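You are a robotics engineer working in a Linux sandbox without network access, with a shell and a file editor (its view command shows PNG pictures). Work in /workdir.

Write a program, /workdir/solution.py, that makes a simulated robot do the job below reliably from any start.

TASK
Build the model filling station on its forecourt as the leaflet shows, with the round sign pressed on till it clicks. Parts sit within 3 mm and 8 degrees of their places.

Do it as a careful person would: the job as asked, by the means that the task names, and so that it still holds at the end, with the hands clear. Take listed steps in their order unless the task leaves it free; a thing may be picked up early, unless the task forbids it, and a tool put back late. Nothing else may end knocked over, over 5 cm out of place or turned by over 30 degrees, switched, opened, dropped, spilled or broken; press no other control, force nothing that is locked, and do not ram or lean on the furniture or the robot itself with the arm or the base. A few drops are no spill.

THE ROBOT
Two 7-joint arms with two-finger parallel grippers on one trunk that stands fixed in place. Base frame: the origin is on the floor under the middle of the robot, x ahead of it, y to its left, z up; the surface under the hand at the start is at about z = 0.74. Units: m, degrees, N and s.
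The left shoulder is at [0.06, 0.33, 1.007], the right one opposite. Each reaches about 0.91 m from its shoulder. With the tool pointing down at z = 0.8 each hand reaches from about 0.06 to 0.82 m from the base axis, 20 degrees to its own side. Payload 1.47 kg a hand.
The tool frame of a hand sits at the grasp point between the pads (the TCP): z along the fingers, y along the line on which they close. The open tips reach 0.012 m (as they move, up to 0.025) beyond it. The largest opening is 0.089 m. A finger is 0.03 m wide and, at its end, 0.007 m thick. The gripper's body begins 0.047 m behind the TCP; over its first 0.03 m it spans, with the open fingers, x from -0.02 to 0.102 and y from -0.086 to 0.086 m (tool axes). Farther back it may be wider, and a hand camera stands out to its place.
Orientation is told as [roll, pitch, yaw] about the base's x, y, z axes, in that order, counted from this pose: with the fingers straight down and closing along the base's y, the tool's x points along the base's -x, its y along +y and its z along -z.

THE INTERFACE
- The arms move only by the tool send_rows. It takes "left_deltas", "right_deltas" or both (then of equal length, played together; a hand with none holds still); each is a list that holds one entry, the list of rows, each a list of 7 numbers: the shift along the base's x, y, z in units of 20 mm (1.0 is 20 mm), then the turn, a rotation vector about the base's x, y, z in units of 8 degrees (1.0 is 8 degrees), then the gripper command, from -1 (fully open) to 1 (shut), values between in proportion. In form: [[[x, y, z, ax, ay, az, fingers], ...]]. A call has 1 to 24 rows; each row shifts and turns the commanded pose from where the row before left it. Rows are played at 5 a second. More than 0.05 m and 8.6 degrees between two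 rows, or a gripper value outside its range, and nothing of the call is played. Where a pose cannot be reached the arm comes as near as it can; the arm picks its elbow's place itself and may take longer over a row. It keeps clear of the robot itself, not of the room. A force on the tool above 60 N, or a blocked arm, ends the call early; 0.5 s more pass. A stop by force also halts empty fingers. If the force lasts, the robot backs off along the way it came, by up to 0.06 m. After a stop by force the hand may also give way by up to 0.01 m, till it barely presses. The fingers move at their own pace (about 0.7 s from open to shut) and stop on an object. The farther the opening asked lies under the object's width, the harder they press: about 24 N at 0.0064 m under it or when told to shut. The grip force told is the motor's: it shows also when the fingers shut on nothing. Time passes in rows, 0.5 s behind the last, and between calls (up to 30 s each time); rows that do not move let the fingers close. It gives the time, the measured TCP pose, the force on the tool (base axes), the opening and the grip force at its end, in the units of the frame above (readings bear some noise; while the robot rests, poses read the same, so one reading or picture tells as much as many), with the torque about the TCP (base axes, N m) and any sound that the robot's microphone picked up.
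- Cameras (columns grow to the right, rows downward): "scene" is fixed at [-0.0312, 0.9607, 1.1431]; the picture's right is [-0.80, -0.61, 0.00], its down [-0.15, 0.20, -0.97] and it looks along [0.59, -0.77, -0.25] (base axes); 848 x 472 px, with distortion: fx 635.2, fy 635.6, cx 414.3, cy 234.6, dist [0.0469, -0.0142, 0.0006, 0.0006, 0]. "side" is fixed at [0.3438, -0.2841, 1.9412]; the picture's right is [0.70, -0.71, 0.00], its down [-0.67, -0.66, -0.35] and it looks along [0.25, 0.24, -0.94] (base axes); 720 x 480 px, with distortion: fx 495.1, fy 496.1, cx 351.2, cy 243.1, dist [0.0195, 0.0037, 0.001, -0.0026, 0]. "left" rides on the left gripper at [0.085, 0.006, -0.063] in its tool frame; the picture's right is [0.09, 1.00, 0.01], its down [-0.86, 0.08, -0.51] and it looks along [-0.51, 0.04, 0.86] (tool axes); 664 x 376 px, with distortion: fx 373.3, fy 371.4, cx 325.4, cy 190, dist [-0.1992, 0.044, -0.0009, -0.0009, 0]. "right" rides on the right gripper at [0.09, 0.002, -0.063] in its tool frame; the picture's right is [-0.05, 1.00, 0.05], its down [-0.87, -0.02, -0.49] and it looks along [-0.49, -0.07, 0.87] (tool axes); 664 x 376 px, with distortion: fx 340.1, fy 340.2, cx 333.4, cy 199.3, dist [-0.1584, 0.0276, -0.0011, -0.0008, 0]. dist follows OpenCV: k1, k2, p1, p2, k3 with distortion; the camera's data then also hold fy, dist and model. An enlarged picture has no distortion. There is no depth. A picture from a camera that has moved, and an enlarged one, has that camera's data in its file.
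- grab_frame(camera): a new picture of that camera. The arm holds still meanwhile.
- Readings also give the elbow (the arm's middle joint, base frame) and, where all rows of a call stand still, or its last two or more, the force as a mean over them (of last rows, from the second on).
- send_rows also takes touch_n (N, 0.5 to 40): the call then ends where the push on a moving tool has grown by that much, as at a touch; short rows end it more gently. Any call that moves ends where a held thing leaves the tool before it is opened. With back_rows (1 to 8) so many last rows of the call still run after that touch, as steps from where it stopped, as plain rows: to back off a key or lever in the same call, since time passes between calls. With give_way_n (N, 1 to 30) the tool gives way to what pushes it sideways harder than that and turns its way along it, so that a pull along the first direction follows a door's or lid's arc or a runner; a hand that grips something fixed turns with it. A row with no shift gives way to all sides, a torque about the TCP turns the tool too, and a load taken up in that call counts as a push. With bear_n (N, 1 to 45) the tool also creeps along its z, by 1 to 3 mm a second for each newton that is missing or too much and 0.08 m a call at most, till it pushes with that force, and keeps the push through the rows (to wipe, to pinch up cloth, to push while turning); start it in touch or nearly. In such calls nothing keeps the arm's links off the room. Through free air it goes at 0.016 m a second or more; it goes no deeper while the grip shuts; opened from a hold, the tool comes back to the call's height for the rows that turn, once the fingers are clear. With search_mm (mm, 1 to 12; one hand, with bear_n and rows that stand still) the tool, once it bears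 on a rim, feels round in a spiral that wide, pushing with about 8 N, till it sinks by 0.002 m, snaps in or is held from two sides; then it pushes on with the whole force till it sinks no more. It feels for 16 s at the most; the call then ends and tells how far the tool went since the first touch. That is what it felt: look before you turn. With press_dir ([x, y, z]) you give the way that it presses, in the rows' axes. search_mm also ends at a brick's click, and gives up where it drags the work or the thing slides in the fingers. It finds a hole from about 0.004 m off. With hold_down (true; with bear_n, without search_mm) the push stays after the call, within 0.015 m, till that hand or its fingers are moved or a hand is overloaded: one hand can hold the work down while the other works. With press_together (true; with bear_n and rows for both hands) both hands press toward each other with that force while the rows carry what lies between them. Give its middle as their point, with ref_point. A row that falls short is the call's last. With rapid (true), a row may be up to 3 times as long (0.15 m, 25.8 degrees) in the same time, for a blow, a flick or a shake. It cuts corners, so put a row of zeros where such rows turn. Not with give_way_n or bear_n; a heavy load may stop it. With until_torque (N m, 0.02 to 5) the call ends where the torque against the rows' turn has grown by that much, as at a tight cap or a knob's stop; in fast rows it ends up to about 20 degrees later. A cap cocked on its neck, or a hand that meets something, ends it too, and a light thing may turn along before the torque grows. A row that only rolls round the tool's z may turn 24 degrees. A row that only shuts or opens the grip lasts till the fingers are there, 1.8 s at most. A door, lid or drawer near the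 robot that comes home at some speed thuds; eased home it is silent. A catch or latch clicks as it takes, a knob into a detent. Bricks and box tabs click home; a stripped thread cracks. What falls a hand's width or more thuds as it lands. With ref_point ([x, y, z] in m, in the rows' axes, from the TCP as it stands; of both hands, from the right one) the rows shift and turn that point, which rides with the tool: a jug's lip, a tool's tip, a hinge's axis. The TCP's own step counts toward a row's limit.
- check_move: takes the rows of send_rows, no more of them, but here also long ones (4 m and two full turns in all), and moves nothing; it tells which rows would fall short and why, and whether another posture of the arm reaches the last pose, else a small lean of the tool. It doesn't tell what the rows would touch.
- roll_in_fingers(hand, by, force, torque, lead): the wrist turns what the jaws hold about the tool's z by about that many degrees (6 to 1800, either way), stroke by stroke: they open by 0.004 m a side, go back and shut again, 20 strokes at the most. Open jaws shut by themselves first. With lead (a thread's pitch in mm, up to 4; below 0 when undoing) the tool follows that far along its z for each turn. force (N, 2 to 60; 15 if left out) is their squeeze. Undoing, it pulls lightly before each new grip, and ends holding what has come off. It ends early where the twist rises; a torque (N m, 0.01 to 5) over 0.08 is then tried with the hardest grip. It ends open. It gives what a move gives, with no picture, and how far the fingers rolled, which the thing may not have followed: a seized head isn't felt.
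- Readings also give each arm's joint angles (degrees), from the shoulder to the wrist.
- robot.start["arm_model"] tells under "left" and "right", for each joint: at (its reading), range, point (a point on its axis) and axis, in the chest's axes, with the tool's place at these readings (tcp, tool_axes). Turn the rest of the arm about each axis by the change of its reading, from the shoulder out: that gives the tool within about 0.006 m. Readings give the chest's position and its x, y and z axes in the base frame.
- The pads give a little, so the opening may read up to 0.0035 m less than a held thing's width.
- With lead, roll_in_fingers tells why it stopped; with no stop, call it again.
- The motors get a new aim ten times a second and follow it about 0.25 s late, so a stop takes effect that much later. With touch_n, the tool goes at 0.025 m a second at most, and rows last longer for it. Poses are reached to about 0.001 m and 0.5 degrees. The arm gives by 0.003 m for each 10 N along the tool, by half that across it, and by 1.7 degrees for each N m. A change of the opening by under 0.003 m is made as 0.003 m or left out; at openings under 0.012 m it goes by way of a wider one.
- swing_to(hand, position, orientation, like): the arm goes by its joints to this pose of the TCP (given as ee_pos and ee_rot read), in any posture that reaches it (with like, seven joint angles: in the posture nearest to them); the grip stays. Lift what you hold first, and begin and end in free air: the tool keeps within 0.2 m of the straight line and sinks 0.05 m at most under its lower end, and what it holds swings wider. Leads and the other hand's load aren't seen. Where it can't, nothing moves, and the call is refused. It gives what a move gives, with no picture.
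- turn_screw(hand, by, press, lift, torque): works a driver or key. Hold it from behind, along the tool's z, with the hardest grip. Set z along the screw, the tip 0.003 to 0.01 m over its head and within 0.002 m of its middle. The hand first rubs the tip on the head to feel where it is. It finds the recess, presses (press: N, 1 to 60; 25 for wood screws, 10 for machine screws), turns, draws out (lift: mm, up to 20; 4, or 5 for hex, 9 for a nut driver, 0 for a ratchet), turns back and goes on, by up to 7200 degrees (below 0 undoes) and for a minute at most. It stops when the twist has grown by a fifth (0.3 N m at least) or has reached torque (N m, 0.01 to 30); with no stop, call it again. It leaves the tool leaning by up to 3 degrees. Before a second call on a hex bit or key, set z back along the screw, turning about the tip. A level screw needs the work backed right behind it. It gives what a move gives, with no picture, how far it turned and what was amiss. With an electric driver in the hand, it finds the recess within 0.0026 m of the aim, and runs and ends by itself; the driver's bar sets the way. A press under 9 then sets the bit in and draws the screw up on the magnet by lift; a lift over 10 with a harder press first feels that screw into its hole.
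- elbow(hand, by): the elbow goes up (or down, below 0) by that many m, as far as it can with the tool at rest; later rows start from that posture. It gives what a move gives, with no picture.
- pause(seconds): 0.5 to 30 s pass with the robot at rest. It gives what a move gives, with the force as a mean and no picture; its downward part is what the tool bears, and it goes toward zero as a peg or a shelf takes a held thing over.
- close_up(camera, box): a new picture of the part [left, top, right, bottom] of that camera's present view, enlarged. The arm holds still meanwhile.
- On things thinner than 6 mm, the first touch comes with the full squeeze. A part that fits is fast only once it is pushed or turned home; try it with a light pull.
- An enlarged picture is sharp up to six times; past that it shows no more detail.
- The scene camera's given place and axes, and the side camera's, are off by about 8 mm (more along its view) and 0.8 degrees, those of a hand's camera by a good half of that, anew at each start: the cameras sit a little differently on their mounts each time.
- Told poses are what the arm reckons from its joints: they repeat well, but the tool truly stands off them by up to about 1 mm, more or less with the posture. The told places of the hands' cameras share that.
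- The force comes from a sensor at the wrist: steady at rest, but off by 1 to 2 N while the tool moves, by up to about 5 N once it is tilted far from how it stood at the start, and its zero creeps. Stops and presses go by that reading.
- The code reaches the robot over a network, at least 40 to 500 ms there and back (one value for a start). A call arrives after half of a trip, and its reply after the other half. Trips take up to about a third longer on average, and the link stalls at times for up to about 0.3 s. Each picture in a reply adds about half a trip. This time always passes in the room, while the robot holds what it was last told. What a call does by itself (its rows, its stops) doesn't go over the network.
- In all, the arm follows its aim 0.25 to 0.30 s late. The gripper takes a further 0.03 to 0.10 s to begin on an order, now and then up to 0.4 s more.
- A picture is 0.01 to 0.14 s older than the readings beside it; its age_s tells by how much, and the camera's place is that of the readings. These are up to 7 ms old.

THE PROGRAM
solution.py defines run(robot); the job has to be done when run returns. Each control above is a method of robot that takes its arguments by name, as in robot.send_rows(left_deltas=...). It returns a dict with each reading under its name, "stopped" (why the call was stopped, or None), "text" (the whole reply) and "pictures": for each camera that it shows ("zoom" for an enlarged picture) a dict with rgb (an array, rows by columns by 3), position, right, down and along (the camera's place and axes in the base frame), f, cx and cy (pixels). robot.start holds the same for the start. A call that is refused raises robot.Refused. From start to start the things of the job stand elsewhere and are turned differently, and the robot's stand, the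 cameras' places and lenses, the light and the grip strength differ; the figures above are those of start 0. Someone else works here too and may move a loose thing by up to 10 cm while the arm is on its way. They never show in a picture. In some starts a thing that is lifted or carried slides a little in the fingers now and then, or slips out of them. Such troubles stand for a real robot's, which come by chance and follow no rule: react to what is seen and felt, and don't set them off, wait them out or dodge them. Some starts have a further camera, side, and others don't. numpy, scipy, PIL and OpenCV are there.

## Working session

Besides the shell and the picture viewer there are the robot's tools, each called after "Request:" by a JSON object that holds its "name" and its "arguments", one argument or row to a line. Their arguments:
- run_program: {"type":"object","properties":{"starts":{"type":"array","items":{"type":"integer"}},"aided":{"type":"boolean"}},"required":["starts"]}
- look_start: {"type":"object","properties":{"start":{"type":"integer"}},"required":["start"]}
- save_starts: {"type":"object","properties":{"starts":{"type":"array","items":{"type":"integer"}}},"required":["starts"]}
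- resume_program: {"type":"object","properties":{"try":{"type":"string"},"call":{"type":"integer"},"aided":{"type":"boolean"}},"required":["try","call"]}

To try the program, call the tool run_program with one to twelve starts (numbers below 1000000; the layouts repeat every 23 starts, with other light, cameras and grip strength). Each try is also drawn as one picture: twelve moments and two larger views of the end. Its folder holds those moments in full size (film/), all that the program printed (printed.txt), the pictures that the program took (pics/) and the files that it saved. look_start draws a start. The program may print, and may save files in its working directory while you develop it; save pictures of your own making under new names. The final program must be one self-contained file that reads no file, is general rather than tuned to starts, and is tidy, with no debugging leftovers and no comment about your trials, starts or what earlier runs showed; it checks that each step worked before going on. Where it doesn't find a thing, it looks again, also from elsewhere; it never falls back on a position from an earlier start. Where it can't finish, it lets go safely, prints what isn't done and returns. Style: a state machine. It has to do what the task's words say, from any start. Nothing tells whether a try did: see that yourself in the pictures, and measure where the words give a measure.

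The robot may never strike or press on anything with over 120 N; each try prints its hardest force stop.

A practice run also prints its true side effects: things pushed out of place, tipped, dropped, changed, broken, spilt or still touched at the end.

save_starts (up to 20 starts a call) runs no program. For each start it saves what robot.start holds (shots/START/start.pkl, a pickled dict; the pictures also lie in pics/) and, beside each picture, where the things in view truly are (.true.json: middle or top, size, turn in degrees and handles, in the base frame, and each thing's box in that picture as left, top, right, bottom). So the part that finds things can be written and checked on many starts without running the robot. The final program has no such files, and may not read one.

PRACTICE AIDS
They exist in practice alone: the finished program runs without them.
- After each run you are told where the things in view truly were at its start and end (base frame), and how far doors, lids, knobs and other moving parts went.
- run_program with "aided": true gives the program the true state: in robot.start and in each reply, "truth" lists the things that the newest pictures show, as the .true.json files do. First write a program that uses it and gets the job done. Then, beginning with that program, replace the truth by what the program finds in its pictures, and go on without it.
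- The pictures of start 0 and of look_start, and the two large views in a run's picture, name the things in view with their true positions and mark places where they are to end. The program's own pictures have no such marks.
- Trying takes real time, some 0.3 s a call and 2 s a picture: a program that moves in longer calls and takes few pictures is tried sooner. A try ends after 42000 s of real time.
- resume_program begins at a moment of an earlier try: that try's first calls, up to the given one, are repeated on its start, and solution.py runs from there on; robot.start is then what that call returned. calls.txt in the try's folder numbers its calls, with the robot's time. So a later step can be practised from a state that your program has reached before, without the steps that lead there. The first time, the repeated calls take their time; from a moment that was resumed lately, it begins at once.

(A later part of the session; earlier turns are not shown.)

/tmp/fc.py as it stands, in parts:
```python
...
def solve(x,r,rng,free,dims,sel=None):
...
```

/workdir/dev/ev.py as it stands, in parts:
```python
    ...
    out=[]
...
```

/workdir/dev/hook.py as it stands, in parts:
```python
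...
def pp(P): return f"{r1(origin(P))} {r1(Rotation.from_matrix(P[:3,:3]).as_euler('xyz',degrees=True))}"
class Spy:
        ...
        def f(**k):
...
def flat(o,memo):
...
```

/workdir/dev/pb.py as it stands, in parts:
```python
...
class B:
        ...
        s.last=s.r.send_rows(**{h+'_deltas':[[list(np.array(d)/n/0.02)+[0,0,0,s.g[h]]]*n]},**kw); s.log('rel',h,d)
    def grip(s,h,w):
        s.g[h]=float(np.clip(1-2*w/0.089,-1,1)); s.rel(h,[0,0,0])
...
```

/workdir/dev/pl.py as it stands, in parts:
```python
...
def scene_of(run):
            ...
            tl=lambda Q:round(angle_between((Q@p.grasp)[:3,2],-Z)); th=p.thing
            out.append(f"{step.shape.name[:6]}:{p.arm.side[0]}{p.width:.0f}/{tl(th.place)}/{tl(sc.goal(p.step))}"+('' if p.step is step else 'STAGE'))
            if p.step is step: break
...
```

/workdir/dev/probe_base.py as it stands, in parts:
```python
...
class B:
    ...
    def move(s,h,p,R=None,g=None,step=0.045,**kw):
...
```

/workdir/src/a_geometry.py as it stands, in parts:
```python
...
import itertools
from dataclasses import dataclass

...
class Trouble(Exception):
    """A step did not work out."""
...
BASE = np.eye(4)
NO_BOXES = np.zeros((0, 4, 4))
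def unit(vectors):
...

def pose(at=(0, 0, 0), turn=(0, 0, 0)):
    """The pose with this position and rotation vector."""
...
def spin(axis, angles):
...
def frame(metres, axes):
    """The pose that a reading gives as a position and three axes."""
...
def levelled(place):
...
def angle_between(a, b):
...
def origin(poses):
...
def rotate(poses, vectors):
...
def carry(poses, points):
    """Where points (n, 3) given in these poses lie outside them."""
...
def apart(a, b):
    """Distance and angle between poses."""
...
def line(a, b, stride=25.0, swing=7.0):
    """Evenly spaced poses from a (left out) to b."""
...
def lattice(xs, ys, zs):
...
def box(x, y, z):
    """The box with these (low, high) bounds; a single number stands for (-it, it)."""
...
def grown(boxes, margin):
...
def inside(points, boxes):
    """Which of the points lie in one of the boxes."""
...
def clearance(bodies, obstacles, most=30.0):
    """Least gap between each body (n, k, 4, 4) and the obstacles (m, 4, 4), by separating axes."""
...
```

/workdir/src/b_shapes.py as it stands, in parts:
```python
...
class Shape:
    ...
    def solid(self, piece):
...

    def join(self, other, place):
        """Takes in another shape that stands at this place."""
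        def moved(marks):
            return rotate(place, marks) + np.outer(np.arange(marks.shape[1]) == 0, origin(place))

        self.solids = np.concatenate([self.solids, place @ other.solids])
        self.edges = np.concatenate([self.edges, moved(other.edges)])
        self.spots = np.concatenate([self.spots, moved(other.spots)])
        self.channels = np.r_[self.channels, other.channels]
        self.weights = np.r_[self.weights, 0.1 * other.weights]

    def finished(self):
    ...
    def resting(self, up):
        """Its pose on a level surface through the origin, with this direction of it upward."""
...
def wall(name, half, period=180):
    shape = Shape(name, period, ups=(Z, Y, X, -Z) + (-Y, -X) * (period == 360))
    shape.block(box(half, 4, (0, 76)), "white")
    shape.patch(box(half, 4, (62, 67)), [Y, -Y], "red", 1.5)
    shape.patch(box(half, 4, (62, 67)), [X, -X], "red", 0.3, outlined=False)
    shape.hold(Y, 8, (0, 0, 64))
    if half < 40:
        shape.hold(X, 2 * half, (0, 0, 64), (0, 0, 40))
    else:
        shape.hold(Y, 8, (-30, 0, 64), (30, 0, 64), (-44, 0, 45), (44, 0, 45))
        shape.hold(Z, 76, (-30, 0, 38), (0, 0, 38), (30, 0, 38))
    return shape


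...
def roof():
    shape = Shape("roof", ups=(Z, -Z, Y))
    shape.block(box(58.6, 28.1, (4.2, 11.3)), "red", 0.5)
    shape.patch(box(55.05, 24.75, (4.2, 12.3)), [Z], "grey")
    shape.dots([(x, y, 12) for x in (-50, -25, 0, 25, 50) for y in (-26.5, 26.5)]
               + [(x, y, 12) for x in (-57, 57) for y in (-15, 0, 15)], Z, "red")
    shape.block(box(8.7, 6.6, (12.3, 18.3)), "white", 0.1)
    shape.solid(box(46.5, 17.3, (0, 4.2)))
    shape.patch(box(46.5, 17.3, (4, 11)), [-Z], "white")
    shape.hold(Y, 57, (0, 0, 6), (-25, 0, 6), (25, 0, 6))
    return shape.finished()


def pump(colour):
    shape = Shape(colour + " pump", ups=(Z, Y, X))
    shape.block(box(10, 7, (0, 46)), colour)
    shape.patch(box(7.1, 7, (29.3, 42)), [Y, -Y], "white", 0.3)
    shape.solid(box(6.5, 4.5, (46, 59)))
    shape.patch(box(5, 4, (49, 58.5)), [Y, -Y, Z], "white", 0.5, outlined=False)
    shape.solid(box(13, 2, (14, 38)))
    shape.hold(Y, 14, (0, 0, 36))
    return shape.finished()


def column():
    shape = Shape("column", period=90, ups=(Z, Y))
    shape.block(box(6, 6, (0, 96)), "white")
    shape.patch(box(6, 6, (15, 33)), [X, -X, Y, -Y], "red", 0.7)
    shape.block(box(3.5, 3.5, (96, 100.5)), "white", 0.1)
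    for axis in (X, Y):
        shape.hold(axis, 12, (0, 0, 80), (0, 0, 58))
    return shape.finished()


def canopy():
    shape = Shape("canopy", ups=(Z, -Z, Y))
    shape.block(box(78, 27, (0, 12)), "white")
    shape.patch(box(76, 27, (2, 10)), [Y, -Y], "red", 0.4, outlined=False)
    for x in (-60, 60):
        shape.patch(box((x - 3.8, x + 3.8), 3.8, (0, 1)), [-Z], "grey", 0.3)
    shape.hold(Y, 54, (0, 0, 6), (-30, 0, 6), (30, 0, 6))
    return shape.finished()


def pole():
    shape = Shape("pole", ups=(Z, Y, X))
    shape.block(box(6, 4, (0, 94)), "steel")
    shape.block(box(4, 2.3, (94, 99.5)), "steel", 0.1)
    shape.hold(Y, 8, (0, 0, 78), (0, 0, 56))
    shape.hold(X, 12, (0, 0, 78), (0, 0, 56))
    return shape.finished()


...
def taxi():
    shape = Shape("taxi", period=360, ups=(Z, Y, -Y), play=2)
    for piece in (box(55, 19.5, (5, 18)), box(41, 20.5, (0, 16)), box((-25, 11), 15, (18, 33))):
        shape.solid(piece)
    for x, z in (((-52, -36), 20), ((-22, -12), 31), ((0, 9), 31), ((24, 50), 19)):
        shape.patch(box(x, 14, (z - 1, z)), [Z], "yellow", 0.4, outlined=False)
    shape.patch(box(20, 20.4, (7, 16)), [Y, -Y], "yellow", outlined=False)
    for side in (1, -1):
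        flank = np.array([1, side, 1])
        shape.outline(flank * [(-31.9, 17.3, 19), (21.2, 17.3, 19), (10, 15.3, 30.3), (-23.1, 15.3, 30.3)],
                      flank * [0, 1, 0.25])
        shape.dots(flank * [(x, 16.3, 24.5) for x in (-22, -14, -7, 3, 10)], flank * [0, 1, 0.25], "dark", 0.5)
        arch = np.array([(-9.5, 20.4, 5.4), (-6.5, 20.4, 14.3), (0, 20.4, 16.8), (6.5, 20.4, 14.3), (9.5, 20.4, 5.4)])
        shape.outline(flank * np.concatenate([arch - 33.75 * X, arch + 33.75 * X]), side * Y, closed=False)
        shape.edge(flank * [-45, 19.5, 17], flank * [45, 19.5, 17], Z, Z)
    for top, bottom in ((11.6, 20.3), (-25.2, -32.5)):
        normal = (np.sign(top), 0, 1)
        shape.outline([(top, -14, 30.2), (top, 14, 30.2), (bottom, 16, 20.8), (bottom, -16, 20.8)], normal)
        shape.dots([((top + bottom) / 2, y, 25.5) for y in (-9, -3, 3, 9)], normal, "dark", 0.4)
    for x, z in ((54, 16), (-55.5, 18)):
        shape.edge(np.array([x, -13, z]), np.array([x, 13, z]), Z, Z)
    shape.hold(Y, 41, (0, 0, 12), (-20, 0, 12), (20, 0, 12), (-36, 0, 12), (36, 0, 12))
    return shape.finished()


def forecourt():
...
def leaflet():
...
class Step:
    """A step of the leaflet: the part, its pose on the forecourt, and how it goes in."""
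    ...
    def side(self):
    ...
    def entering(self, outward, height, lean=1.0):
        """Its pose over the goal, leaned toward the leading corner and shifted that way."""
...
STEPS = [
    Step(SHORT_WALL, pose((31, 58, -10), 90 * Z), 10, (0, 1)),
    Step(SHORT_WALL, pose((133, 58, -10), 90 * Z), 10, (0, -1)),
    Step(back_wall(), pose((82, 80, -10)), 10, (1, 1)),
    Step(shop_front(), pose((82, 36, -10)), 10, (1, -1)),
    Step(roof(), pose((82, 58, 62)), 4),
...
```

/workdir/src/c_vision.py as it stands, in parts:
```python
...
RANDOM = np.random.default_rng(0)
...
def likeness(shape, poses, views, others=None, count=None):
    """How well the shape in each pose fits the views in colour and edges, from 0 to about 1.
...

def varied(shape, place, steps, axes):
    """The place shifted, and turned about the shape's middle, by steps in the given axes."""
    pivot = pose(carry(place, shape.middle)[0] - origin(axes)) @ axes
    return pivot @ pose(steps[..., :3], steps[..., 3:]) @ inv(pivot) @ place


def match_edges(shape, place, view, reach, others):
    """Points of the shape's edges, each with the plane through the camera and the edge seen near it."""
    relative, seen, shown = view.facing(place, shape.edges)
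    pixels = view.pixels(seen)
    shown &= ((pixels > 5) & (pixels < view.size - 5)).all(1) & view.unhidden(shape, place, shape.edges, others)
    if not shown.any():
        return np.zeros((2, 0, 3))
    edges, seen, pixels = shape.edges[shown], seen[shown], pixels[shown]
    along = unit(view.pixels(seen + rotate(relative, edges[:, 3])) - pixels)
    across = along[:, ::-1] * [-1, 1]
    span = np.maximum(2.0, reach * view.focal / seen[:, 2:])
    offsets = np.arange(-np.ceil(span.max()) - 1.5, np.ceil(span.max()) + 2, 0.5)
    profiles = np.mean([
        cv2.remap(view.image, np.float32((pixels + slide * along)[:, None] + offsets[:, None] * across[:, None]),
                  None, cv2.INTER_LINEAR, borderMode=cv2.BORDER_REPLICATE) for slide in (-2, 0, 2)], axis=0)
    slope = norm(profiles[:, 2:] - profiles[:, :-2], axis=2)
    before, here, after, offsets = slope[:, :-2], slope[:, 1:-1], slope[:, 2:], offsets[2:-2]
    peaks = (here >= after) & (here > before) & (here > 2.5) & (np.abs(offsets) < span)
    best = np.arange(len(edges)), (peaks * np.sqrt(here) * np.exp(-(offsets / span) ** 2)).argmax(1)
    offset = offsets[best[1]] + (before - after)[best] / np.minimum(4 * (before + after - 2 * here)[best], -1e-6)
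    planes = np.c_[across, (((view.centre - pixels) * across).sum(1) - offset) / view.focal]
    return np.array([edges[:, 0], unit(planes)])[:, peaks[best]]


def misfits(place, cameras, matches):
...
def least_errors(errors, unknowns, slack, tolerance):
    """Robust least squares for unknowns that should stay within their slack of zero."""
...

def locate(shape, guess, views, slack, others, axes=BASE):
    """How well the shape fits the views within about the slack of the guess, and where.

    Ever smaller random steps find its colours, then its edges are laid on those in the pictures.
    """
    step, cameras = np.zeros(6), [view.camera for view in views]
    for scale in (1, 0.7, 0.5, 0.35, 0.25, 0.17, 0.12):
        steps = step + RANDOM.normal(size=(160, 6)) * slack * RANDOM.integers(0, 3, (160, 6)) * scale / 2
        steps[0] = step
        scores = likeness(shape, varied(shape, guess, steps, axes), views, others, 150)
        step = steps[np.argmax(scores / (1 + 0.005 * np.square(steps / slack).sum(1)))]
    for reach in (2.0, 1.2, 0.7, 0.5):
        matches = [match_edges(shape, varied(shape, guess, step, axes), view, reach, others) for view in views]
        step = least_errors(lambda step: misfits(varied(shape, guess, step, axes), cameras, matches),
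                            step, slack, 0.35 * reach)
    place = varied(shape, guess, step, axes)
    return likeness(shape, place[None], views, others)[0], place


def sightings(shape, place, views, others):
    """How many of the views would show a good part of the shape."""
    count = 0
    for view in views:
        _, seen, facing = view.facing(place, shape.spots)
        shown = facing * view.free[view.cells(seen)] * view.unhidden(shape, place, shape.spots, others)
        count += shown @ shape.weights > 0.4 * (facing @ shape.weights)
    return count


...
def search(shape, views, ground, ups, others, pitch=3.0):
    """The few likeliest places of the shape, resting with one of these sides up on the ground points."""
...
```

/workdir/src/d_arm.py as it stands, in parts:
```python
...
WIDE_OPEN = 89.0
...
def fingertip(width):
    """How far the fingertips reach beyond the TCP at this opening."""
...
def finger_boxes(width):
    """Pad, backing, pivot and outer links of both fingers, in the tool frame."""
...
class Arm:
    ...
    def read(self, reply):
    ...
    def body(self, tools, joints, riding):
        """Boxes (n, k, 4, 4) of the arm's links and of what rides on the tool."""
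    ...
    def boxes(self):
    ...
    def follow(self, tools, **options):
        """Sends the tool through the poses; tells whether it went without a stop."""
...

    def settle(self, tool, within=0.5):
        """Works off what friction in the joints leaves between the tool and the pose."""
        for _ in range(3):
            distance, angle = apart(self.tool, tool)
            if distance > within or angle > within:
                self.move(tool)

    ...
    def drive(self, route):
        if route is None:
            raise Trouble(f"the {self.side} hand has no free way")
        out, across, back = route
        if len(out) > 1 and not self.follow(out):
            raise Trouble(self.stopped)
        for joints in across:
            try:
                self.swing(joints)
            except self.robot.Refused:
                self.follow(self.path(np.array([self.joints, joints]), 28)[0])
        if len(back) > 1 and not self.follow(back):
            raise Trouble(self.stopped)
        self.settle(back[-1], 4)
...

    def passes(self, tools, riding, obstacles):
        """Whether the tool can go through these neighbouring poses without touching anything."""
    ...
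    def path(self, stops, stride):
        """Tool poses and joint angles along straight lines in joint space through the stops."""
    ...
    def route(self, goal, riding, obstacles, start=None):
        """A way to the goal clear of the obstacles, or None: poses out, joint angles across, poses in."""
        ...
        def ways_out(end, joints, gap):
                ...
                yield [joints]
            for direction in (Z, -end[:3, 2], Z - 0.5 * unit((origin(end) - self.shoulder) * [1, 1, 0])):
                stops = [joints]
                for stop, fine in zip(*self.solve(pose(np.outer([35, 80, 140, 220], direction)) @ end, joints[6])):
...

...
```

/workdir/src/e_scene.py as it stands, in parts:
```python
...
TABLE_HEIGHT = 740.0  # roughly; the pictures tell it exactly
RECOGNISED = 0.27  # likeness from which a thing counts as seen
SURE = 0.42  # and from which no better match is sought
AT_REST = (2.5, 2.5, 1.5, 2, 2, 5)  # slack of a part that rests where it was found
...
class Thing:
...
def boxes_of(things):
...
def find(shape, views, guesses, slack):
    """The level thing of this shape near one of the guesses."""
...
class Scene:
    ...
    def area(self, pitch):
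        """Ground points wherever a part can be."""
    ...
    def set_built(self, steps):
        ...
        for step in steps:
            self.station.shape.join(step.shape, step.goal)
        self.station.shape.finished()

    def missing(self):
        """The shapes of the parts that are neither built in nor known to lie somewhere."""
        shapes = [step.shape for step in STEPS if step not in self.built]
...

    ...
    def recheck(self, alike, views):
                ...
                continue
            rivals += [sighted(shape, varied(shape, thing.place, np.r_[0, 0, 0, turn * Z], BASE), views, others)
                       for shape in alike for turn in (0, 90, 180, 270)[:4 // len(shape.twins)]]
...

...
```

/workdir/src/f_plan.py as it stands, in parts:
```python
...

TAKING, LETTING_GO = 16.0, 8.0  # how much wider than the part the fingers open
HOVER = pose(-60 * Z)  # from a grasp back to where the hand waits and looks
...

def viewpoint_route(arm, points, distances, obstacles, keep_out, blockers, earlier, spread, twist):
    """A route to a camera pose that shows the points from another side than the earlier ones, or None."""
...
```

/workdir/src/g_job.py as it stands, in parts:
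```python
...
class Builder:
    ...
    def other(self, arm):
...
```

```bash
cd /workdir && git init -q 2>/dev/null; printf 'runs\nshots\ntmp\npics\nstart0\n' > .gitignore; git add -A >/dev/null; git -c user.name=a -c user.email=a@b commit -qm "before rework" ; cat > dev/ed.py <<'E'
def sub(f,*pairs):
    import glob
    p=glob.glob(f'/workdir/src/{f}*')[0] if len(f)==1 else '/workdir/'+f; s=open(p).read()
    for a,b in zip(pairs[::2],pairs[1::2]):
        assert s.count(a)==1,(s.count(a),a); s=s.replace(a,b)
    open(p,'w').write(s)
def between(f,a,b,new):
    import glob
    p=glob.glob(f'/workdir/src/{f}*')[0] if len(f)==1 else '/workdir/'+f; s=open(p).read()
    assert s.count(a)==1,(s.count(a),a); i=s.index(a); j=s.index(b,i+1) if b else len(s)
    open(p,'w').write(s[:i]+new+s[j:])
E
python3 - <<'E'
import sys; sys.path.insert(0,'dev')
from ed import *
# ---- shapes
sub('b','''    def join(self, other, place):
        """Takes in another shape that stands at this place."""
        def moved(marks):
            return rotate(place, marks) + np.outer(np.arange(marks.shape[1]) == 0, origin(place))

        self.solids = np.concatenate([self.solids, place @ other.solids])
        self.edges = np.concatenate([self.edges, moved(other.edges)])
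        self.spots = np.concatenate([self.spots, moved(other.spots)])
        self.channels = np.r_[self.channels, other.channels]
        self.weights = np.r_[self.weights, 0.1 * other.weights]
''','''    def join(self, other, place, marked=True):
        """Takes in another shape that stands at this place, with or without its marks."""
        def moved(marks):
            return rotate(place, marks) + np.outer(np.arange(marks.shape[1]) == 0, origin(place))

        self.solids = np.concatenate([self.solids, place @ other.solids])
        if marked:
            self.edges = np.concatenate([self.edges, moved(other.edges)])
            self.spots = np.concatenate([self.spots, moved(other.spots)])
            self.channels = np.r_[self.channels, other.channels]
            self.weights = np.r_[self.weights, 0.1 * other.weights]
''','''    shape.hold(Y, 8, (0, 0, 64))
    if half < 40:
        shape.hold(X, 2 * half, (0, 0, 64), (0, 0, 40))
    else:
        shape.hold(Y, 8, (-30, 0, 64), (30, 0, 64), (-44, 0, 45), (44, 0, 45))
''','''    shape.hold(Y, 8, (0, 0, 70))
    if half < 40:
        shape.hold(X, 2 * half, (0, 0, 68), (0, 0, 40))
    else:
        shape.hold(Y, 8, (-28, 0, 70), (28, 0, 70), (-49, 0, 50), (49, 0, 50))
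''','shape.hold(Y, 57, (0, 0, 6), (-25, 0, 6), (25, 0, 6))','shape.hold(Y, 57, (0, 0, 8.5), (-28, 0, 8.5), (28, 0, 8.5))',
'    shape.hold(Y, 14, (0, 0, 36))\n','    shape.hold(Y, 14, (0, 0, 40))\n    shape.hold(X, 20, (0, 0, 40))\n',
'    shape.solid(box(13, 2, (14, 38)))\n','',
'shape.hold(axis, 12, (0, 0, 80), (0, 0, 58))','shape.hold(axis, 12, (0, 0, 90), (0, 0, 74), (0, 0, 56))',
'shape.hold(Y, 54, (0, 0, 6), (-30, 0, 6), (30, 0, 6))','shape.hold(Y, 54, (0, 0, 8.5), (-30, 0, 8.5), (30, 0, 8.5))',
'''    shape.hold(Y, 8, (0, 0, 78), (0, 0, 56))
    shape.hold(X, 12, (0, 0, 78), (0, 0, 56))
''','''    for axis, width in ((X, 12), (Y, 8)):
        shape.hold(axis, width, (0, 0, 88), (0, 0, 72), (0, 0, 54))
''','shape.hold(Y, 41, (0, 0, 12), (-20, 0, 12), (20, 0, 12), (-36, 0, 12), (36, 0, 12))','shape.hold(Y, 41, *[(x, 0, 14) for x in (-42, -21, 0, 21, 42)])')
# ---- vision
between('c','def varied(','def match_edges','''def varied(place, steps, pivot):
    """The place shifted along the pivot's axes and turned about them."""
    return pivot @ pose(steps[..., :3], steps[..., 3:]) @ inv(pivot) @ place


''')
between('c','def locate(','def sightings','''def locate(shape, guess, views, slack, others, pivot=None):
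    """How well the shape fits the views within about the slack of the guess, and where.

    Ever smaller random steps find its colours, then its edges are laid on those in the pictures.
    """
    pivot = pose(carry(guess, shape.middle)[0]) if pivot is None else pivot
    step, cameras = np.zeros(6), [view.camera for view in views]
    for scale in (1, 0.7, 0.5, 0.35, 0.25, 0.17, 0.12):
        steps = step + RANDOM.normal(size=(160, 6)) * slack * RANDOM.integers(0, 3, (160, 6)) * scale / 2
        steps[0] = step
        scores = likeness(shape, varied(guess, steps, pivot), views, others, 200)
        step = steps[np.argmax(scores / (1 + 0.005 * np.square(steps / slack).sum(1)))]
    for reach in (2.0, 1.2, 0.7, 0.5):
        matches = [match_edges(shape, varied(guess, step, pivot), view, reach, others) for view in views]
        step = least_errors(lambda step: misfits(varied(guess, step, pivot), cameras, matches),
                            step, slack, 0.35 * reach)
    place = varied(guess, step, pivot)
    return likeness(shape, place[None], views, others)[0], place


def reconcile(items, views):
    """Places of several things that fit all views at once, if only the first camera is where it is told to be.

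    Each item is a shape, a close guess at its place, its slack, what may hide it and its pivot.
    """
    shapes, guesses, slacks, blockers, pivots = zip(*items)
    count, later = len(items), len(views) - 1
    starts = np.array([*guesses, *(view.camera for view in views[1:])])
    pivots = np.array([*pivots, *later * [pivots[0]]])
    slack = np.concatenate([*slacks, later * [1.5, 1.5, 1.5, 0.3, 0.3, 0.3]])

    def moved(steps):
        poses = varied(starts, steps.reshape(-1, 6), pivots)
        return poses[:count], [views[0].camera, *poses[count:]]

    def errors(steps):
        places, cameras = moved(steps)
        return np.concatenate([misfits(place, cameras, found) for place, found in zip(places, matches)])

    steps = np.zeros(len(slack))
    for reach in (1.5, 1.0, 0.7, 0.5):
        places, cameras = moved(steps)
        matches = [[match_edges(shape, view.camera @ inv(camera) @ place, view, reach, others)
                    for view, camera in zip(views, cameras)] for shape, place, others in zip(shapes, places, blockers)]
        steps = least_errors(errors, steps, slack, 0.35 * reach)
    return moved(steps)[0]


''')
# ---- scene
sub('e','''varied(shape, thing.place, np.r_[0, 0, 0, turn * Z], BASE)''','''varied(thing.place, np.r_[0, 0, 0, turn * Z], pose(thing.middle))''',
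'''            self.station.shape.join(step.shape, step.goal)
''','''            self.station.shape.join(step.shape, step.goal, marked=all(step.lead))
''','''    def missing(self):
''','''    def relocate(self, views):
        """Places the station anew, wherever on the board it has got to."""
        station, bare = self.station, forecourt()
        score, place = locate(station.shape, station.place, views, (6, 6, 0.3, 0.01, 0.01, 3), NO_BOXES)
        if score < SURE:
            board = self.area(6) * [1, 1, 0] + (origin(self.table)[2] + 8) * Z
            guesses = [place, *search(bare, views, board, [Z], NO_BOXES, 6)]
            place = find(station.shape, views, guesses, (8, 8, 0.3, 0.01, 0.01, 3)).place
        station.place = levelled(place)

    def examine(self, step, views, others):
        """Whether the part of this step is in its place, and the part as it is seen there."""
        built = [Thing(other.shape, self.goal(other)) for other in self.built if other is not step]
        others = np.concatenate([others, self.station.boxes[:2], boxes_of(built + self.loose)])
        ideal = Thing(step.shape, self.goal(step))
        score, place = locate(step.shape, ideal.place, views, (1.5, 1.5, 1.5, 1.5, 1.5, 2), others)
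        seen = Thing(step.shape, place, score)
        off = rotate(inv(ideal.place), seen.middle - ideal.middle)
        if any(step.lead) and not all(step.lead):
            off[0] /= 3  # along its groove, the next walls push it into place
        return score > GLIMPSED and norm(off) < 2.4 and apart(place, ideal.place)[1] < 6, seen

    def missing(self):
''','''RECOGNISED = 0.27  # likeness from which a thing counts as seen
''','''GLIMPSED = 0.16  # likeness from which a thing counts as seen where it is expected
RECOGNISED = 0.27  # from which it counts as seen anywhere
''')
# ---- arm
sub('d','''        if len(back) > 1 and not self.follow(back):
''','''        if len(back) > 1 and not self.follow(back, touch_n=6):
''')
between('d','    def settle(','    def grip(','''    def settle(self, goal, within, point=(0, 0, 0)):
        """Shifts the tool till this point of it is where the goal has it, in spite of sticking joints."""
        for _ in range(4):
            error = (carry(goal, point) - carry(self.tool, point))[0]
            if norm(error) > within:
                self.move(pose(0.8 * error) @ self.tool)

''')
between('f','TAKING, LETTING_GO','def viewpoint_route','''OPENING = 10.0  # how much wider than the part the fingers open
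HOVER = pose(-60 * Z)  # from a grasp back to where the hand waits and looks
LIFT = pose(22 * Z)  # frees a part from its holder
WAITING = 16.0  # height over the rim of its seat at which a held part is measured
LEANS = {0: 40, 5: 15, 12: 10, 19: 7}  # sideways leans for a longer reach, and how deep the pads may then grip


def leaning(lean, widths):
    """Leans the tool sideways about its fingertips."""
    tips = np.multiply.outer(fingertip(widths) - 4, Z)
    return pose(tips, lean * X) @ pose(-tips)


def opened(width):
    return min(width + OPENING, WIDE_OPEN)


class Grasps:
    """The ways to hold a shape: the tool's poses in its frame, their widths, depths and merits."""

    def __init__(self, shape, shell):
        turns = (spin(Y, np.arange(0, 360, 10))[:, None] @ spin(Z, [0, 180])).reshape(-1, 1, 4, 4)
        self.shell, found = shell, []
        for hold, width in shape.holds:
            tip = fingertip(width)
            shifts = pose(lattice([-11, 0, 11], [0], np.array([0, 3, 6, 9, 16, 27]) - tip))
            tools = (hold @ turns @ shifts).reshape(-1, 4, 4)
            hand = np.concatenate([finger_boxes(width + 3), grown(shell, 3)])
            tools = tools[clearance(tools[:, None] @ hand, shape.solids, 1.0) > 0.3]
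            pad = lattice(np.arange(-14, 15, 2), [width / 2 - 1.5], tip - np.arange(1, 40, 2))
            touching = inside(carry(tools, pad).reshape(-1, 3), shape.solids).reshape(len(tools), -1)
            depths = (touching * (tip - pad[:, 2])).max(1)
            merits = 2.5 * np.sqrt(touching.mean(1)) + 0.005 * hold[2, 3] - 0.01 * abs(hold[0, 3])
            found.append([column[touching.mean(1) > 0.03] for column in (tools, width + 0 * depths, depths, merits)])
        self.tools, self.widths, self.depths, self.merits = (np.concatenate(column) for column in zip(*found))

    def hands(self, chosen):
        """Boxes that the hand takes up as it opens from these grasps, in the tool frame."""
        widths, which = np.unique(self.widths[chosen], return_inverse=True)
        return np.array([np.concatenate([finger_boxes(width)[::5], finger_boxes(opened(width)), self.shell])
                         for width in widths])[which]


@dataclass
class Plan:
    """Which arm takes which thing how, and where it puts it."""
    arm: Arm
    thing: Thing
    step: Step
    grasp: np.ndarray  # the tool's pose in the thing's frame
    width: float
    lean: float

    @property
    def take(self):
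        return self.thing.place @ self.grasp @ leaning(self.lean, self.width)


class Planner:
    """Finds a grasp that works where a part lies and where it belongs, or a place to regrip it."""

    def __init__(self, arms, scene):
        self.arms, self.scene = arms, scene
        shell = np.concatenate([arms[0].shell, arms[1].shell[-2:-1]])
        self.grasps = {shape: Grasps(shape, shell) for shape in dict.fromkeys(step.shape for step in STEPS)}

    def obstacles(self, thing):
        return np.concatenate([self.scene.obstacles(thing), self.scene.clutter])

    def rate(self, thing, places, chosen, lean=0):
        """How good the chosen grasps are with the thing at these places, by arm, place and grasp."""
        grasps, obstacles = self.grasps[thing.shape], self.obstacles(thing)
        tools = places[:, None] @ grasps.tools[chosen] @ leaning(lean, grasps.widths[chosen])
        tilts = angle_between(tools[..., :3, 2], -Z)
        scores = np.full((2, *tilts.shape), -np.inf)
        where = np.argwhere((tilts < 95) & (grasps.depths[chosen] <= LEANS[abs(lean)]))
        for batch in np.array_split(where, len(where) // 600 + 1) if len(where) else ():
            hands = tools[batch[:, 0], batch[:, 1], None] @ grasps.hands(chosen[batch[:, 1]])
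            aloft = clearance(hands, self.scene.floor, 2.0) > 1.5
            gaps = clearance(hands[aloft], obstacles, 10.0)
            place, grasp = batch[aloft][gaps > 2].T
            for index, arm in enumerate(self.arms) if len(place) else ():
                joints, reached = arm.solve(tools[place, grasp])
                links = arm.body(tools[place, grasp], joints, NO_BOXES)
                reached &= clearance(links, np.concatenate([self.scene.floor, self.scene.leaflet.boxes]), 9.0) > 8
                ease = np.minimum(joints - arm.limits[:, 0], arm.limits[:, 1] - joints).min(1).clip(max=30) / 30
                camera_tilt = angle_between((tools[place, grasp] @ arm.mount)[:, :3, 2], -Z)
                score = 0.2 * gaps[gaps > 2] + ease - tilts[place, grasp] / 90 - camera_tilt / 120
                scores[index, place, grasp] = np.where(reached, score, -np.inf)
        return scores

    def takes(self, plan):
        """Whether the open hand can get to the part and lift it."""
        arm, thing, take = plan.arm, plan.thing, plan.take
        obstacles, hand = np.concatenate([self.obstacles(thing), self.scene.floor]), arm.hand(opened(plan.width))
        everything = np.concatenate([obstacles, thing.boxes])
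        return (arm.passes(np.array([take, *line(take, take @ HOVER, 12)]), hand, everything)
                and arm.passes(line(take, LIFT @ take, 12), hand, obstacles)
                and clearance((LIFT @ thing.boxes)[None], obstacles)[0] > -2
                and arm.route(take @ HOVER, hand, everything, start=arm.home) is not None)

    def puts(self, plan, start):
        """Whether the hand can bring the part from this pose of the tool to its place, and leave it there."""
        arm, step, grasp, goal = plan.arm, plan.step, plan.grasp, self.scene.goal(plan.step)
        obstacles, shut = np.concatenate([self.obstacles(plan.thing), self.scene.floor]), arm.hand(plan.width)
        tools = goal @ np.array([step.entering(10, step.depth + WAITING), step.entering(0, step.depth), BASE]) @ grasp
        loaded = np.concatenate([shut, inv(grasp) @ step.shape.solids])
        return (arm.passes(tools, shut, obstacles)
                and arm.passes(line(tools[-1] @ HOVER, tools[-1], 12), arm.hand(opened(plan.width)), obstacles)
                and arm.route(tools[0], loaded, obstacles, start=start) is not None)

    def best(self, thing, scores, steps, chosen, lean):
        """The best plan that works; scores go by arm, twin, step and chosen grasp."""
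        grasps, place = self.grasps[thing.shape], thing.place
        scores = scores + RANDOM.normal(0, 0.05, scores.shape)
        for _ in range(40):
            if scores.max() == -np.inf:
                break
            arm, twin, step, grasp = np.unravel_index(scores.argmax(), scores.shape)
            thing.place = place @ thing.shape.twins[twin]
            tool = grasps.tools[chosen[grasp]]
            plan = Plan(self.arms[arm], thing, steps[step], tool, grasps.widths[chosen[grasp]], lean)
            if self.takes(plan) and self.puts(plan, LIFT @ plan.take):
                return plan
            scores[arm, twin, step] -= 0.6 * (apart(grasps.tools[chosen], tool)[1] < 15)
            scores[arm, twin, step, grasp] = -np.inf
        thing.place = place
        return None

    def resting_places(self, thing):
        """Steps that put the thing down on the emptiest spots of the board."""
        scene = self.scene
        spots = scene.area(20)
        spots = spots[inside(spots - Z, grown(scene.board, [-25, -25, 0]))]
        rests = np.array([thing.shape.resting(up) for up in thing.shape.ups if up[2] >= 0])
        places = (pose(spots)[:, None, None] @ spin(Z, np.arange(0, 360, 30))[:, None] @ rests).reshape(-1, 4, 4)
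        room = clearance(places[:, None] @ thing.shape.solids, self.obstacles(thing), 45.0)
        feet = carry(places, thing.shape.corners) * [1, 1, 0] + (origin(scene.table)[2] + 4) * Z
        room[~inside(feet.reshape(-1, 3), grown(scene.board, 5)).reshape(len(places), -1).all(1)] = 0
        distance = np.min([norm(origin(places) - arm.shoulder, axis=1) for arm in self.arms], axis=0)
        merit = np.where(room > 12, room - 0.1 * distance + RANDOM.normal(0, 8, len(room)), -np.inf)
        merit = merit.reshape(len(spots), -1)
        order = np.argsort(-merit, axis=0)[:4] * merit.shape[1] + np.arange(merit.shape[1])
        return [Step(thing.shape, inv(scene.station.place) @ places[index], 0)
                for index in order.flat if merit.flat[index] > -np.inf]

    def direct(self, thing, step, taking, putting, lean):
        return self.best(thing, (taking + putting)[:, :, None], [step], np.arange(taking.shape[-1]), lean)

    def staged(self, thing, step, taking, putting, lean):
        """A plan that sets the thing down where it can be taken in a way that suits the step."""
        merits, rests = self.grasps[step.shape].merits, self.resting_places(thing)
        if not rests:
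            return None
        places = np.array([self.scene.goal(rest) for rest in rests])
        first, second = (np.argsort(-scores + RANDOM.normal(0, spread, len(merits)))[:80]
                         for scores, spread in ((taking.max((0, 1)) + merits, 0.5), (putting.max((0, 1)), 0.8)))
        onward = (self.rate(thing, places, second) + putting[:, :, second]).max((0, 2))
        down = self.rate(thing, places, first) + merits[first] + onward.clip(min=-5)[:, None]
        return self.best(thing, taking[:, :, None, first] + down[:, None], rests, first, lean)

    def plan(self, step):
        """A plan that builds in a part for this step, or else one that lays it ready for that."""
        merits = self.grasps[step.shape].merits
        every = np.arange(len(merits))
        things = [thing for thing in self.scene.loose if thing.shape is step.shape]
        putting = {thing: self.rate(thing, self.scene.goal(step)[None], every) + merits for thing in things}
        things = [thing for thing in things if putting[thing].max() > -np.inf]
        for way, size in [(self.direct, 0), (self.direct, 5), *itertools.product([self.staged], LEANS)]:
            options = [(self.rate(thing, thing.place @ step.shape.twins, every, lean), thing, lean)
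                       for thing in things for lean in {size, -size}]
            for taking, thing, lean in sorted(options, key=lambda option: -(option[0] + merits).max()):
                plan = taking.max() > -np.inf and way(thing, step, taking, putting[thing], lean)
                if plan:
                    return plan
        raise Trouble(f"there is no way to bring the {step.shape.name} to its place")

    def aside(self, plan):
        """The plan, changed so that it sets the held part down on the board."""
        def tilt(rest):
            return angle_between((self.scene.goal(rest) @ plan.grasp)[:3, 2], -Z).round(-1)

        for rest in sorted(self.resting_places(plan.thing), key=tilt):
            if self.puts(replace(plan, step=rest), plan.arm.tool):
                return replace(plan, step=rest)
        raise Trouble(f"there is no place to set the {plan.thing.shape.name} down")

    def pressing(self, point):
        """An arm, and a pose as upright as may be with its shut fingertips just over this point."""
        obstacles = np.concatenate([self.obstacles(None), self.scene.floor])
        for tilt, arm in itertools.product(range(0, 41, 5), self.arms):
            outward = unit((point - arm.shoulder) * [1, 1, 0])
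            for roll in (0, 90, -90, 45, -45, 135, -135):
                bearing = np.degrees(np.arctan2(outward[1], outward[0])) + roll
                tool = pose(point + 10 * Z, tilt * np.cross(outward, Z)) @ spin(Z, bearing) @ spin(X, 180)
                tool = tool @ pose(-fingertip(0) * Z)
                joints, reached = arm.solve(pose(np.outer([-30, 0, 25], Z)) @ tool)
                if reached.all() and joints[:, 3].min() > 45 and arm.route(tool, arm.hand(0), obstacles, arm.home):
                    return arm, tool
        raise Trouble("no hand gets over the sign")


''')
sub('a','from dataclasses import dataclass','from dataclasses import dataclass, replace')
E
sed -i 's/out.append(f"{step.shape.name\[:6\]}:{p.arm.side\[0\]}{p.width:.0f}\/{tl(th.place)}\/{tl(sc.goal(p.step))}"/out.append(f"{step.shape.name[:4]}:{p.arm.side[0]}{p.width:.0f}\/{tl(th.place)}\/{tl(sc.goal(p.step))}"+(f"L{p.lean}" if p.lean else "")/' dev/pl.py
(python3 dev/pl.py 023_start1 023_start2 023_start3 022_start0 > tmp/o1 2>&1 &  python3 dev/pl.py 023_start18 023_start19 023_start21 022_start4 > tmp/o2 2>&1; wait); cat tmp/o1 tmp/o2
```

```text
start1 199 98s shor:l8/20/20 shor:l8/40/40 long:l8/50/50 shop:l8/30/30 roof:l57/20/20 red :r14/10/10 gree:r14/10/10 colu:r12/20/20 colu:r12/30/30 cano:r54/10/10 pole:r12/20/20 sign:r44/5/86 taxi:l41/0/0STAGE taxi:l41/10/10STAGE taxi:l41/10/10STAGE
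start2 172 119s shor:l35/20/20 shor:l8/30/30 long:l8/20/20STAGE long:r8/20/20 shop:l8/10/10L19STAGE shop:r8/0/0 roof:l57/40/40 red :r14/10/10 gree:r14/0/0 colu:r12/20/20 colu:r12/0/0 cano:l54/20/20 pole:r8/0/0 sign:r44/30/60 taxi:l41/0/0STAGE taxi:l41/0/0STAGE taxi:l41/0/0STAGE
start3 170 80s shor:l35/0/0 shor:l8/20/20 long:l8/40/40 shop:l8/10/10L5 roof:l57/20/20 red :r14/30/30 gree:r14/20/20 colu:r12/30/30 colu:r12/20/20 cano:r54/20/20 pole:r12/20/20 sign:r44/20/70 taxi:l41/10/10STAGE taxi:l41/10/10STAGE taxi:l41/10/10STAGE
start0 152 52s shor:l8/10/10 shor:l8/30/30 long:l8/50/50 shop:l8/10/10 roof:l57/20/20 red :r14/0/0 gree:r14/0/0 colu:r12/10/10 colu:r12/10/10 cano:r54/0/0 pole:r12/10/10 sign:l44/30/60 taxi:r41/10/10STAGE taxi:l41/10/10STAGE taxi:l41/10/10STAGE
start18 119 96s shor:r8/0/0 shor:r8/30/30 long:r8/10/10 shop:r8/20/20 roof:r57/10/10 red :l14/0/0STAGE red :r14/20/20 gree:l20/10/10 colu:r12/20/20 colu:l12/10/10 cano:l54/10/10 pole:l12/10/10 sign:l44/20/70 taxi:r41/30/30L12STAGE taxi:r41/0/0STAGE taxi:r41/0/0STAGE
start19 128 82s shor:r8/10/10 shor:r8/20/20 long:r8/20/20 shop:r8/40/40 roof:r57/10/10 red :r20/30/30 gree:l20/20/20 colu:r12/20/20 colu:l12/20/20 cano:l54/20/20STAGE cano:l54/40/40STAGE cano:r54/10/10 pole:l12/30/30 sign:l44/22/69L5 taxi:r41/40/40STAGE taxi:r41/0/0STAGE taxi:r41/0/0STAGE
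start21 142 93s shor:l8/0/0 shor:l35/10/10 long:l8/40/40L5 shop:l8/10/10 roof:l57/20/20 red :l14/20/20 gree:r14/20/20 colu:l12/50/50 colu:r12/20/20 cano:l54/0/0 pole:r12/20/20 sign:r44/5/94 taxi:r41/0/0STAGE taxi:l41/10/10STAGE taxi:r41/0/0STAGE
Traceback (most recent call last):
  File "/workdir/dev/pl.py", line 13, in <module>
    sc,arms=scene_of(run); P=Planner(arms,sc); out=[]; t0=time.time()
            ~~~~~~~~^^^^^
  File "/workdir/dev/pl.py", line 6, in scene_of
    sc,vs,tr,start=setup(run); sc.loose=true_things(tr); V,S=load2(run)[:2]
                   ~~~~~^^^^^
  File "<string>", line 7, in setup
IndexError: list index out of rangebash: git: command not found
bash: git: command not found
```

```bash
cd /workdir && cat > tmp/pe.py <<'E'
import sys; sys.argv=sys.argv[:1]
exec(open('/workdir/dev/pl.py').read())
def prep(run,k):
    sc,arms=scene_of('023_start'+run); P=Planner(arms,sc)
    for st in STEPS[:k]: sc.loose.remove([t for t in sc.loose if t.shape is st.shape][0])
    sc.set_built(STEPS[:k]); step=STEPS[k]; g=P.grasps[step.shape]; u=np.arange(len(g.merits))
    return sc,arms,P,step,g,u,[t for t in sc.loose if t.shape is step.shape][0]
for run in ('19','1'):
    sc,arms,P,step,g,u,th=prep(run,12); G=sc.goal(step); obs=np.concatenate([P.obstacles(th),sc.floor])
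    r=P.rate(th,G[None],u)[:,0]; print(np.isfinite(r).sum(1))
    for k in np.argsort(-r.ravel())[:60:5]:
        ai,i=np.unravel_index(k,r.shape); a=arms[ai]; T=G@g.tools[i]
        print(ai,pp(g.tools[i]),r[ai,i].round(1),[round(float(clearance((pose(h*Z)@T@a.hand(41))[None],obs)[0]),1) for h in (0,6,12,18,35)],[round(float(clearance((T@pose(-h*Z)@a.hand(51))[None],obs)[0]),1) for h in (0,20,40,60)],a.solve(np.array([T,T@HOVER]))[1])
E
python3 tmp/pe.py
```

```text
[ 0 12]
1 [-60.6   0.   32.5] [180. -70.   0.] 0.9 [9.5, 9.5, 9.5, 9.5, -2.5] [6.3, 8.5, 15.5, 24.7] [ True  True]
1 [-60.6   0.   28.4] [180. -80.   0.] 0.7 [2.2, 8.2, 9.5, 9.5, 5.0] [2.2, 5.7, 9.1, 12.6] [ True  True]
1 [-52.1   0.   29.4] [180. -70.   0.] 0.5 [7.1, 7.1, 7.1, 7.1, -2.2] [4.5, 8.5, 8.5, 16.3] [ True  True]
1 [41.4  0.  17.2] [  0.  10. 180.] -inf [-40.0, -35.8, -29.8, -30.9, -43.1] [-40.0, -26.7, -26.9, -37.8] [False False]
1 [57.  -0.  -7.5] [  0.  10. 180.] -inf [-30.4, -28.0, -34.0, -33.4, -31.5] [-31.7, -23.1, -41.8, -22.1] [False False]
1 [52.3 -0.  19.1] [  0.  10. 180.] -inf [-39.9, -33.9, -27.9, -32.9, -45.0] [-39.9, -27.6, -28.8, -35.9] [False False]
1 [57.   0.  -7.5] [  0. -10.   0.] -inf [-30.4, -29.6, -35.6, -41.6, -31.5] [-31.7, -23.1, -41.8, -22.1] [False False]
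1 [52.3  0.  19.1] [  0. -10.   0.] -inf [-39.9, -33.9, -27.9, -33.2, -45.0] [-39.9, -30.5, -28.8, -35.9] [False False]
1 [46.1  0.  -9.4] [  0. -10.   0.] -inf [-31.1, -27.7, -33.7, -39.7, -33.4] [-29.8, -25.0, -39.9, -20.2] [False False]
0 [-42.    0.   -6.8] [  0.   0. 180.] -inf [-29.0, -27.0, -33.0, -29.2, -42.2] [-30.3, -20.3, -39.7, -19.7] [False False]
0 [-53.    0.   -9.8] [  0.   0. 180.] -inf [-29.0, -26.0, -30.0, -30.0, -39.8] [-27.7, -23.3, -36.7, -16.7] [False False]
0 [-31.   -0.   -6.8] [  0.   0. 180.] -inf [-29.0, -27.0, -33.0, -29.2, -42.2] [-30.3, -20.3, -39.7, -19.7] [False False]
[12  0]
0 [-57.1   0.   35.4] [180. -60.   0.] 0.9 [8.9, 6.9, 6.9, 4.8, -11.0] [4.5, 8.5, 10.1, 16.1] [ True  True]
0 [-63.5   0.   29. ] [180. -80.   0.] 0.7 [2.7, 8.7, 11.1, 11.1, 4.4] [2.7, 6.2, 9.7, 13.1] [ True  True]
0 [-52.1   0.   29.4] [180. -70.   0.] 0.4 [7.1, 7.1, 7.1, 7.1, -2.2] [4.5, 8.5, 8.5, 16.3] [ True  True]
1 [41.4  0.  17.2] [  0.  10. 180.] -inf [-40.0, -35.8, -29.8, -30.3, -43.1] [-40.0, -26.7, -26.9, -37.8] [False False]
1 [57.  -0.  -7.5] [  0.  10. 180.] -inf [-30.4, -28.0, -34.0, -33.4, -31.5] [-31.7, -23.1, -41.8, -22.1] [False False]
1 [52.3 -0.  19.1] [  0.  10. 180.] -inf [-39.9, -33.9, -27.9, -32.2, -45.0] [-39.9, -27.6, -28.8, -35.9] [False False]
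1 [57.   0.  -7.5] [  0. -10.   0.] -inf [-30.4, -28.0, -34.0, -36.8, -32.3] [-31.7, -23.1, -41.8, -22.1] [False False]
1 [52.3  0.  19.1] [  0. -10.   0.] -inf [-40.7, -34.7, -28.7, -33.2, -45.0] [-40.7, -27.6, -28.8, -35.9] [False False]
1 [46.1  0.  -9.4] [  0. -10.   0.] -inf [-31.1, -26.3, -32.1, -34.9, -34.2] [-29.8, -25.0, -39.9, -20.2] [False False]
0 [-42.    0.   -6.8] [  0.   0. 180.] -inf [-29.0, -27.0, -33.0, -29.2, -42.2] [-30.3, -20.3, -39.7, -19.7] [False False]
0 [-53.    0.   -9.8] [  0.   0. 180.] -inf [-29.0, -26.0, -30.0, -30.0, -39.2] [-27.7, -23.3, -36.7, -16.7] [False False]
0 [-31.   -0.   -6.8] [  0.   0. 180.] -inf [-29.0, -27.0, -33.0, -29.2, -42.2] [-30.3, -20.3, -39.7, -19.7] [False False]
```

```bash
cd /workdir && cat > tmp/pd.py <<'E'
import sys; cases=sys.argv[1:]; sys.argv=sys.argv[:1]
exec(open('/workdir/dev/pl.py').read())
import collections
why=collections.Counter()
for cls,n in((Arm,'passes'),(Arm,'route')):
    def w(f,n):
        def g(*a,**k):
            r=f(*a,**k); fr=sys._getframe(1)
            if not r: why[f'{a[0].side[0]} {fr.f_code.co_name}:{n}+{fr.f_lineno-fr.f_code.co_firstlineno}']+=1
            return r
        return g
    setattr(cls,n,w(getattr(cls,n),n))
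for c in cases:
    run,k=c.split(':'); k=int(k); sc,arms=scene_of(run); P=Planner(arms,sc)
    for st in STEPS[:k]: sc.loose.remove([t for t in sc.loose if t.shape is st.shape][0])
    sc.set_built(STEPS[:k]); step=STEPS[k]; g=P.grasps[step.shape]; u=np.arange(len(g.merits))
    for it in range(2):
        why.clear()
        for th in [t for t in sc.loose if t.shape is step.shape]:
            put=P.rate(th,sc.goal(step)[None],u); tk=P.rate(th,th.place@step.shape.twins,u)
            print(c,step.shape.name,pp(inv(sc.station.place)@th.place),len(u),'put',np.isfinite(put).sum((1,2)),'take',np.isfinite(tk).sum((1,2)),'both',np.isfinite(tk+put).sum((1,2)))
        try: p=P.plan(step); print('   ok',p.step in STEPS,dict(why))
        except Trouble: print('   FAIL',dict(why)); break
        if p.step in STEPS: break
        p.thing.place=sc.goal(p.step)
E
python3 tmp/pd.py 023_start1:12 023_start19:12 023_start19:9
```

```text
023_start1:12 taxi [-298.9  -72.6  -14.5] [ 0.   0.  78.6] 5265 put [12  0] take [290  62] both [0 0]
   ok False {'l puts:route+8': 1}
023_start1:12 taxi [-240.  -50.  -16.] [  0.    0.  141.6] 5265 put [12  0] take [871 194] both [9 0]
   ok False {'l puts:route+8': 16, 'l puts:passes+6': 1}
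023_start19:12 taxi [-207.1 -231.8  -24.1] [  0.    0.  140.4] 5265 put [ 0 12] take [ 0 17] both [0 0]
   ok False {}
023_start19:12 taxi [-240.   10.  -16.] [   0.     0.  -173.6] 5265 put [ 0 12] take [  0 644] both [0 0]
   ok False {}
023_start19:9 canopy [279.1 -81.7 -16.6] [   0.     0.  -124.6] 2698 put [  0 696] take [20  0] both [0 0]
   ok False {}
023_start19:9 canopy [-260.  -10.  -16.] [   0.     0.  -143.6] 2698 put [  0 696] take [  4 370] both [  0 191]
   ok True {}
```

```bash
cd /workdir && python3 - <<'E'
import sys; sys.path.insert(0,'dev')
from ed import *
sub('d','''            for direction in (Z, -end[:3, 2], Z - 0.5 * unit((origin(end) - self.shoulder) * [1, 1, 0])):
''','''            inward, aside, back = unit((self.shoulder - origin(end)) * [1, 1, 0]), end[:3, 1], -end[:3, 2]
            for direction in (Z, back, Z + 0.5 * inward, 0.5 * (Z + back) + 0.7 * aside, 0.5 * (Z + back) - 0.7 * aside):
''')
E
python3 tmp/pd.py 023_start1:12 023_start19:12 023_start18:12
```

```text
023_start1:12 taxi [-298.9  -72.6  -14.5] [ 0.   0.  78.6] 5265 put [12  0] take [290  62] both [0 0]
   ok False {'l puts:route+8': 1}
023_start1:12 taxi [-240.  -50.  -16.] [  0.    0.  141.6] 5265 put [12  0] take [871 194] both [9 0]
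   ok False {'l puts:route+8': 16, 'l puts:passes+6': 1}
023_start19:12 taxi [-207.1 -231.8  -24.1] [  0.    0.  140.4] 5265 put [ 0 12] take [ 0 17] both [0 0]
   ok False {}
023_start19:12 taxi [-240.   10.  -16.] [   0.     0.  -173.6] 5265 put [ 0 12] take [  0 644] both [0 0]
   ok False {}
023_start18:12 taxi [-244.7 -212.6  -22.5] [ 0.   0.  27.5] 5256 put [ 0 12] take [0 0] both [0 0]
   ok False {}
023_start18:12 taxi [-280.  -50.  -16.] [   0.     0.  -171.5] 5256 put [ 0 12] take [  0 793] both [0 0]
   ok False {}
```

```bash
cd /workdir && python3 - <<'E'
import sys; sys.path.insert(0,'dev')
from ed import *
sub('d','''0.5 * (Z + back) + 0.7 * aside, 0.5 * (Z + back) - 0.7 * aside)''','''0.7 * (back + aside), 0.7 * (back - aside))''')
E
sed -i 's/for it in range(2)/for it in range(4)/' tmp/pd.py; python3 tmp/pd.py 023_start1:12 023_start19:12 023_start18:12
```

```text
023_start1:12 taxi [-298.9  -72.6  -14.5] [ 0.   0.  78.6] 5265 put [12  0] take [290  62] both [0 0]
   ok True {}
023_start19:12 taxi [-207.1 -231.8  -24.1] [  0.    0.  140.4] 5265 put [ 0 12] take [ 0 17] both [0 0]
   ok False {}
023_start19:12 taxi [-260.  -90.  -16.] [  0.    0.  156.4] 5265 put [ 0 12] take [  0 498] both [0 0]
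   ok False {}
023_start19:12 taxi [-280.  -30.  -16.] [  0.    0.  -23.6] 5265 put [ 0 12] take [  0 705] both [0 9]
   ok True {'r puts:route+8': 1}
023_start18:12 taxi [-244.7 -212.6  -22.5] [ 0.   0.  27.5] 5256 put [ 0 12] take [0 0] both [0 0]
   ok False {}
023_start18:12 taxi [-280.  -50.  -16.] [0.  0.  8.5] 5256 put [ 0 12] take [  0 787] both [0 9]
   ok True {}
```

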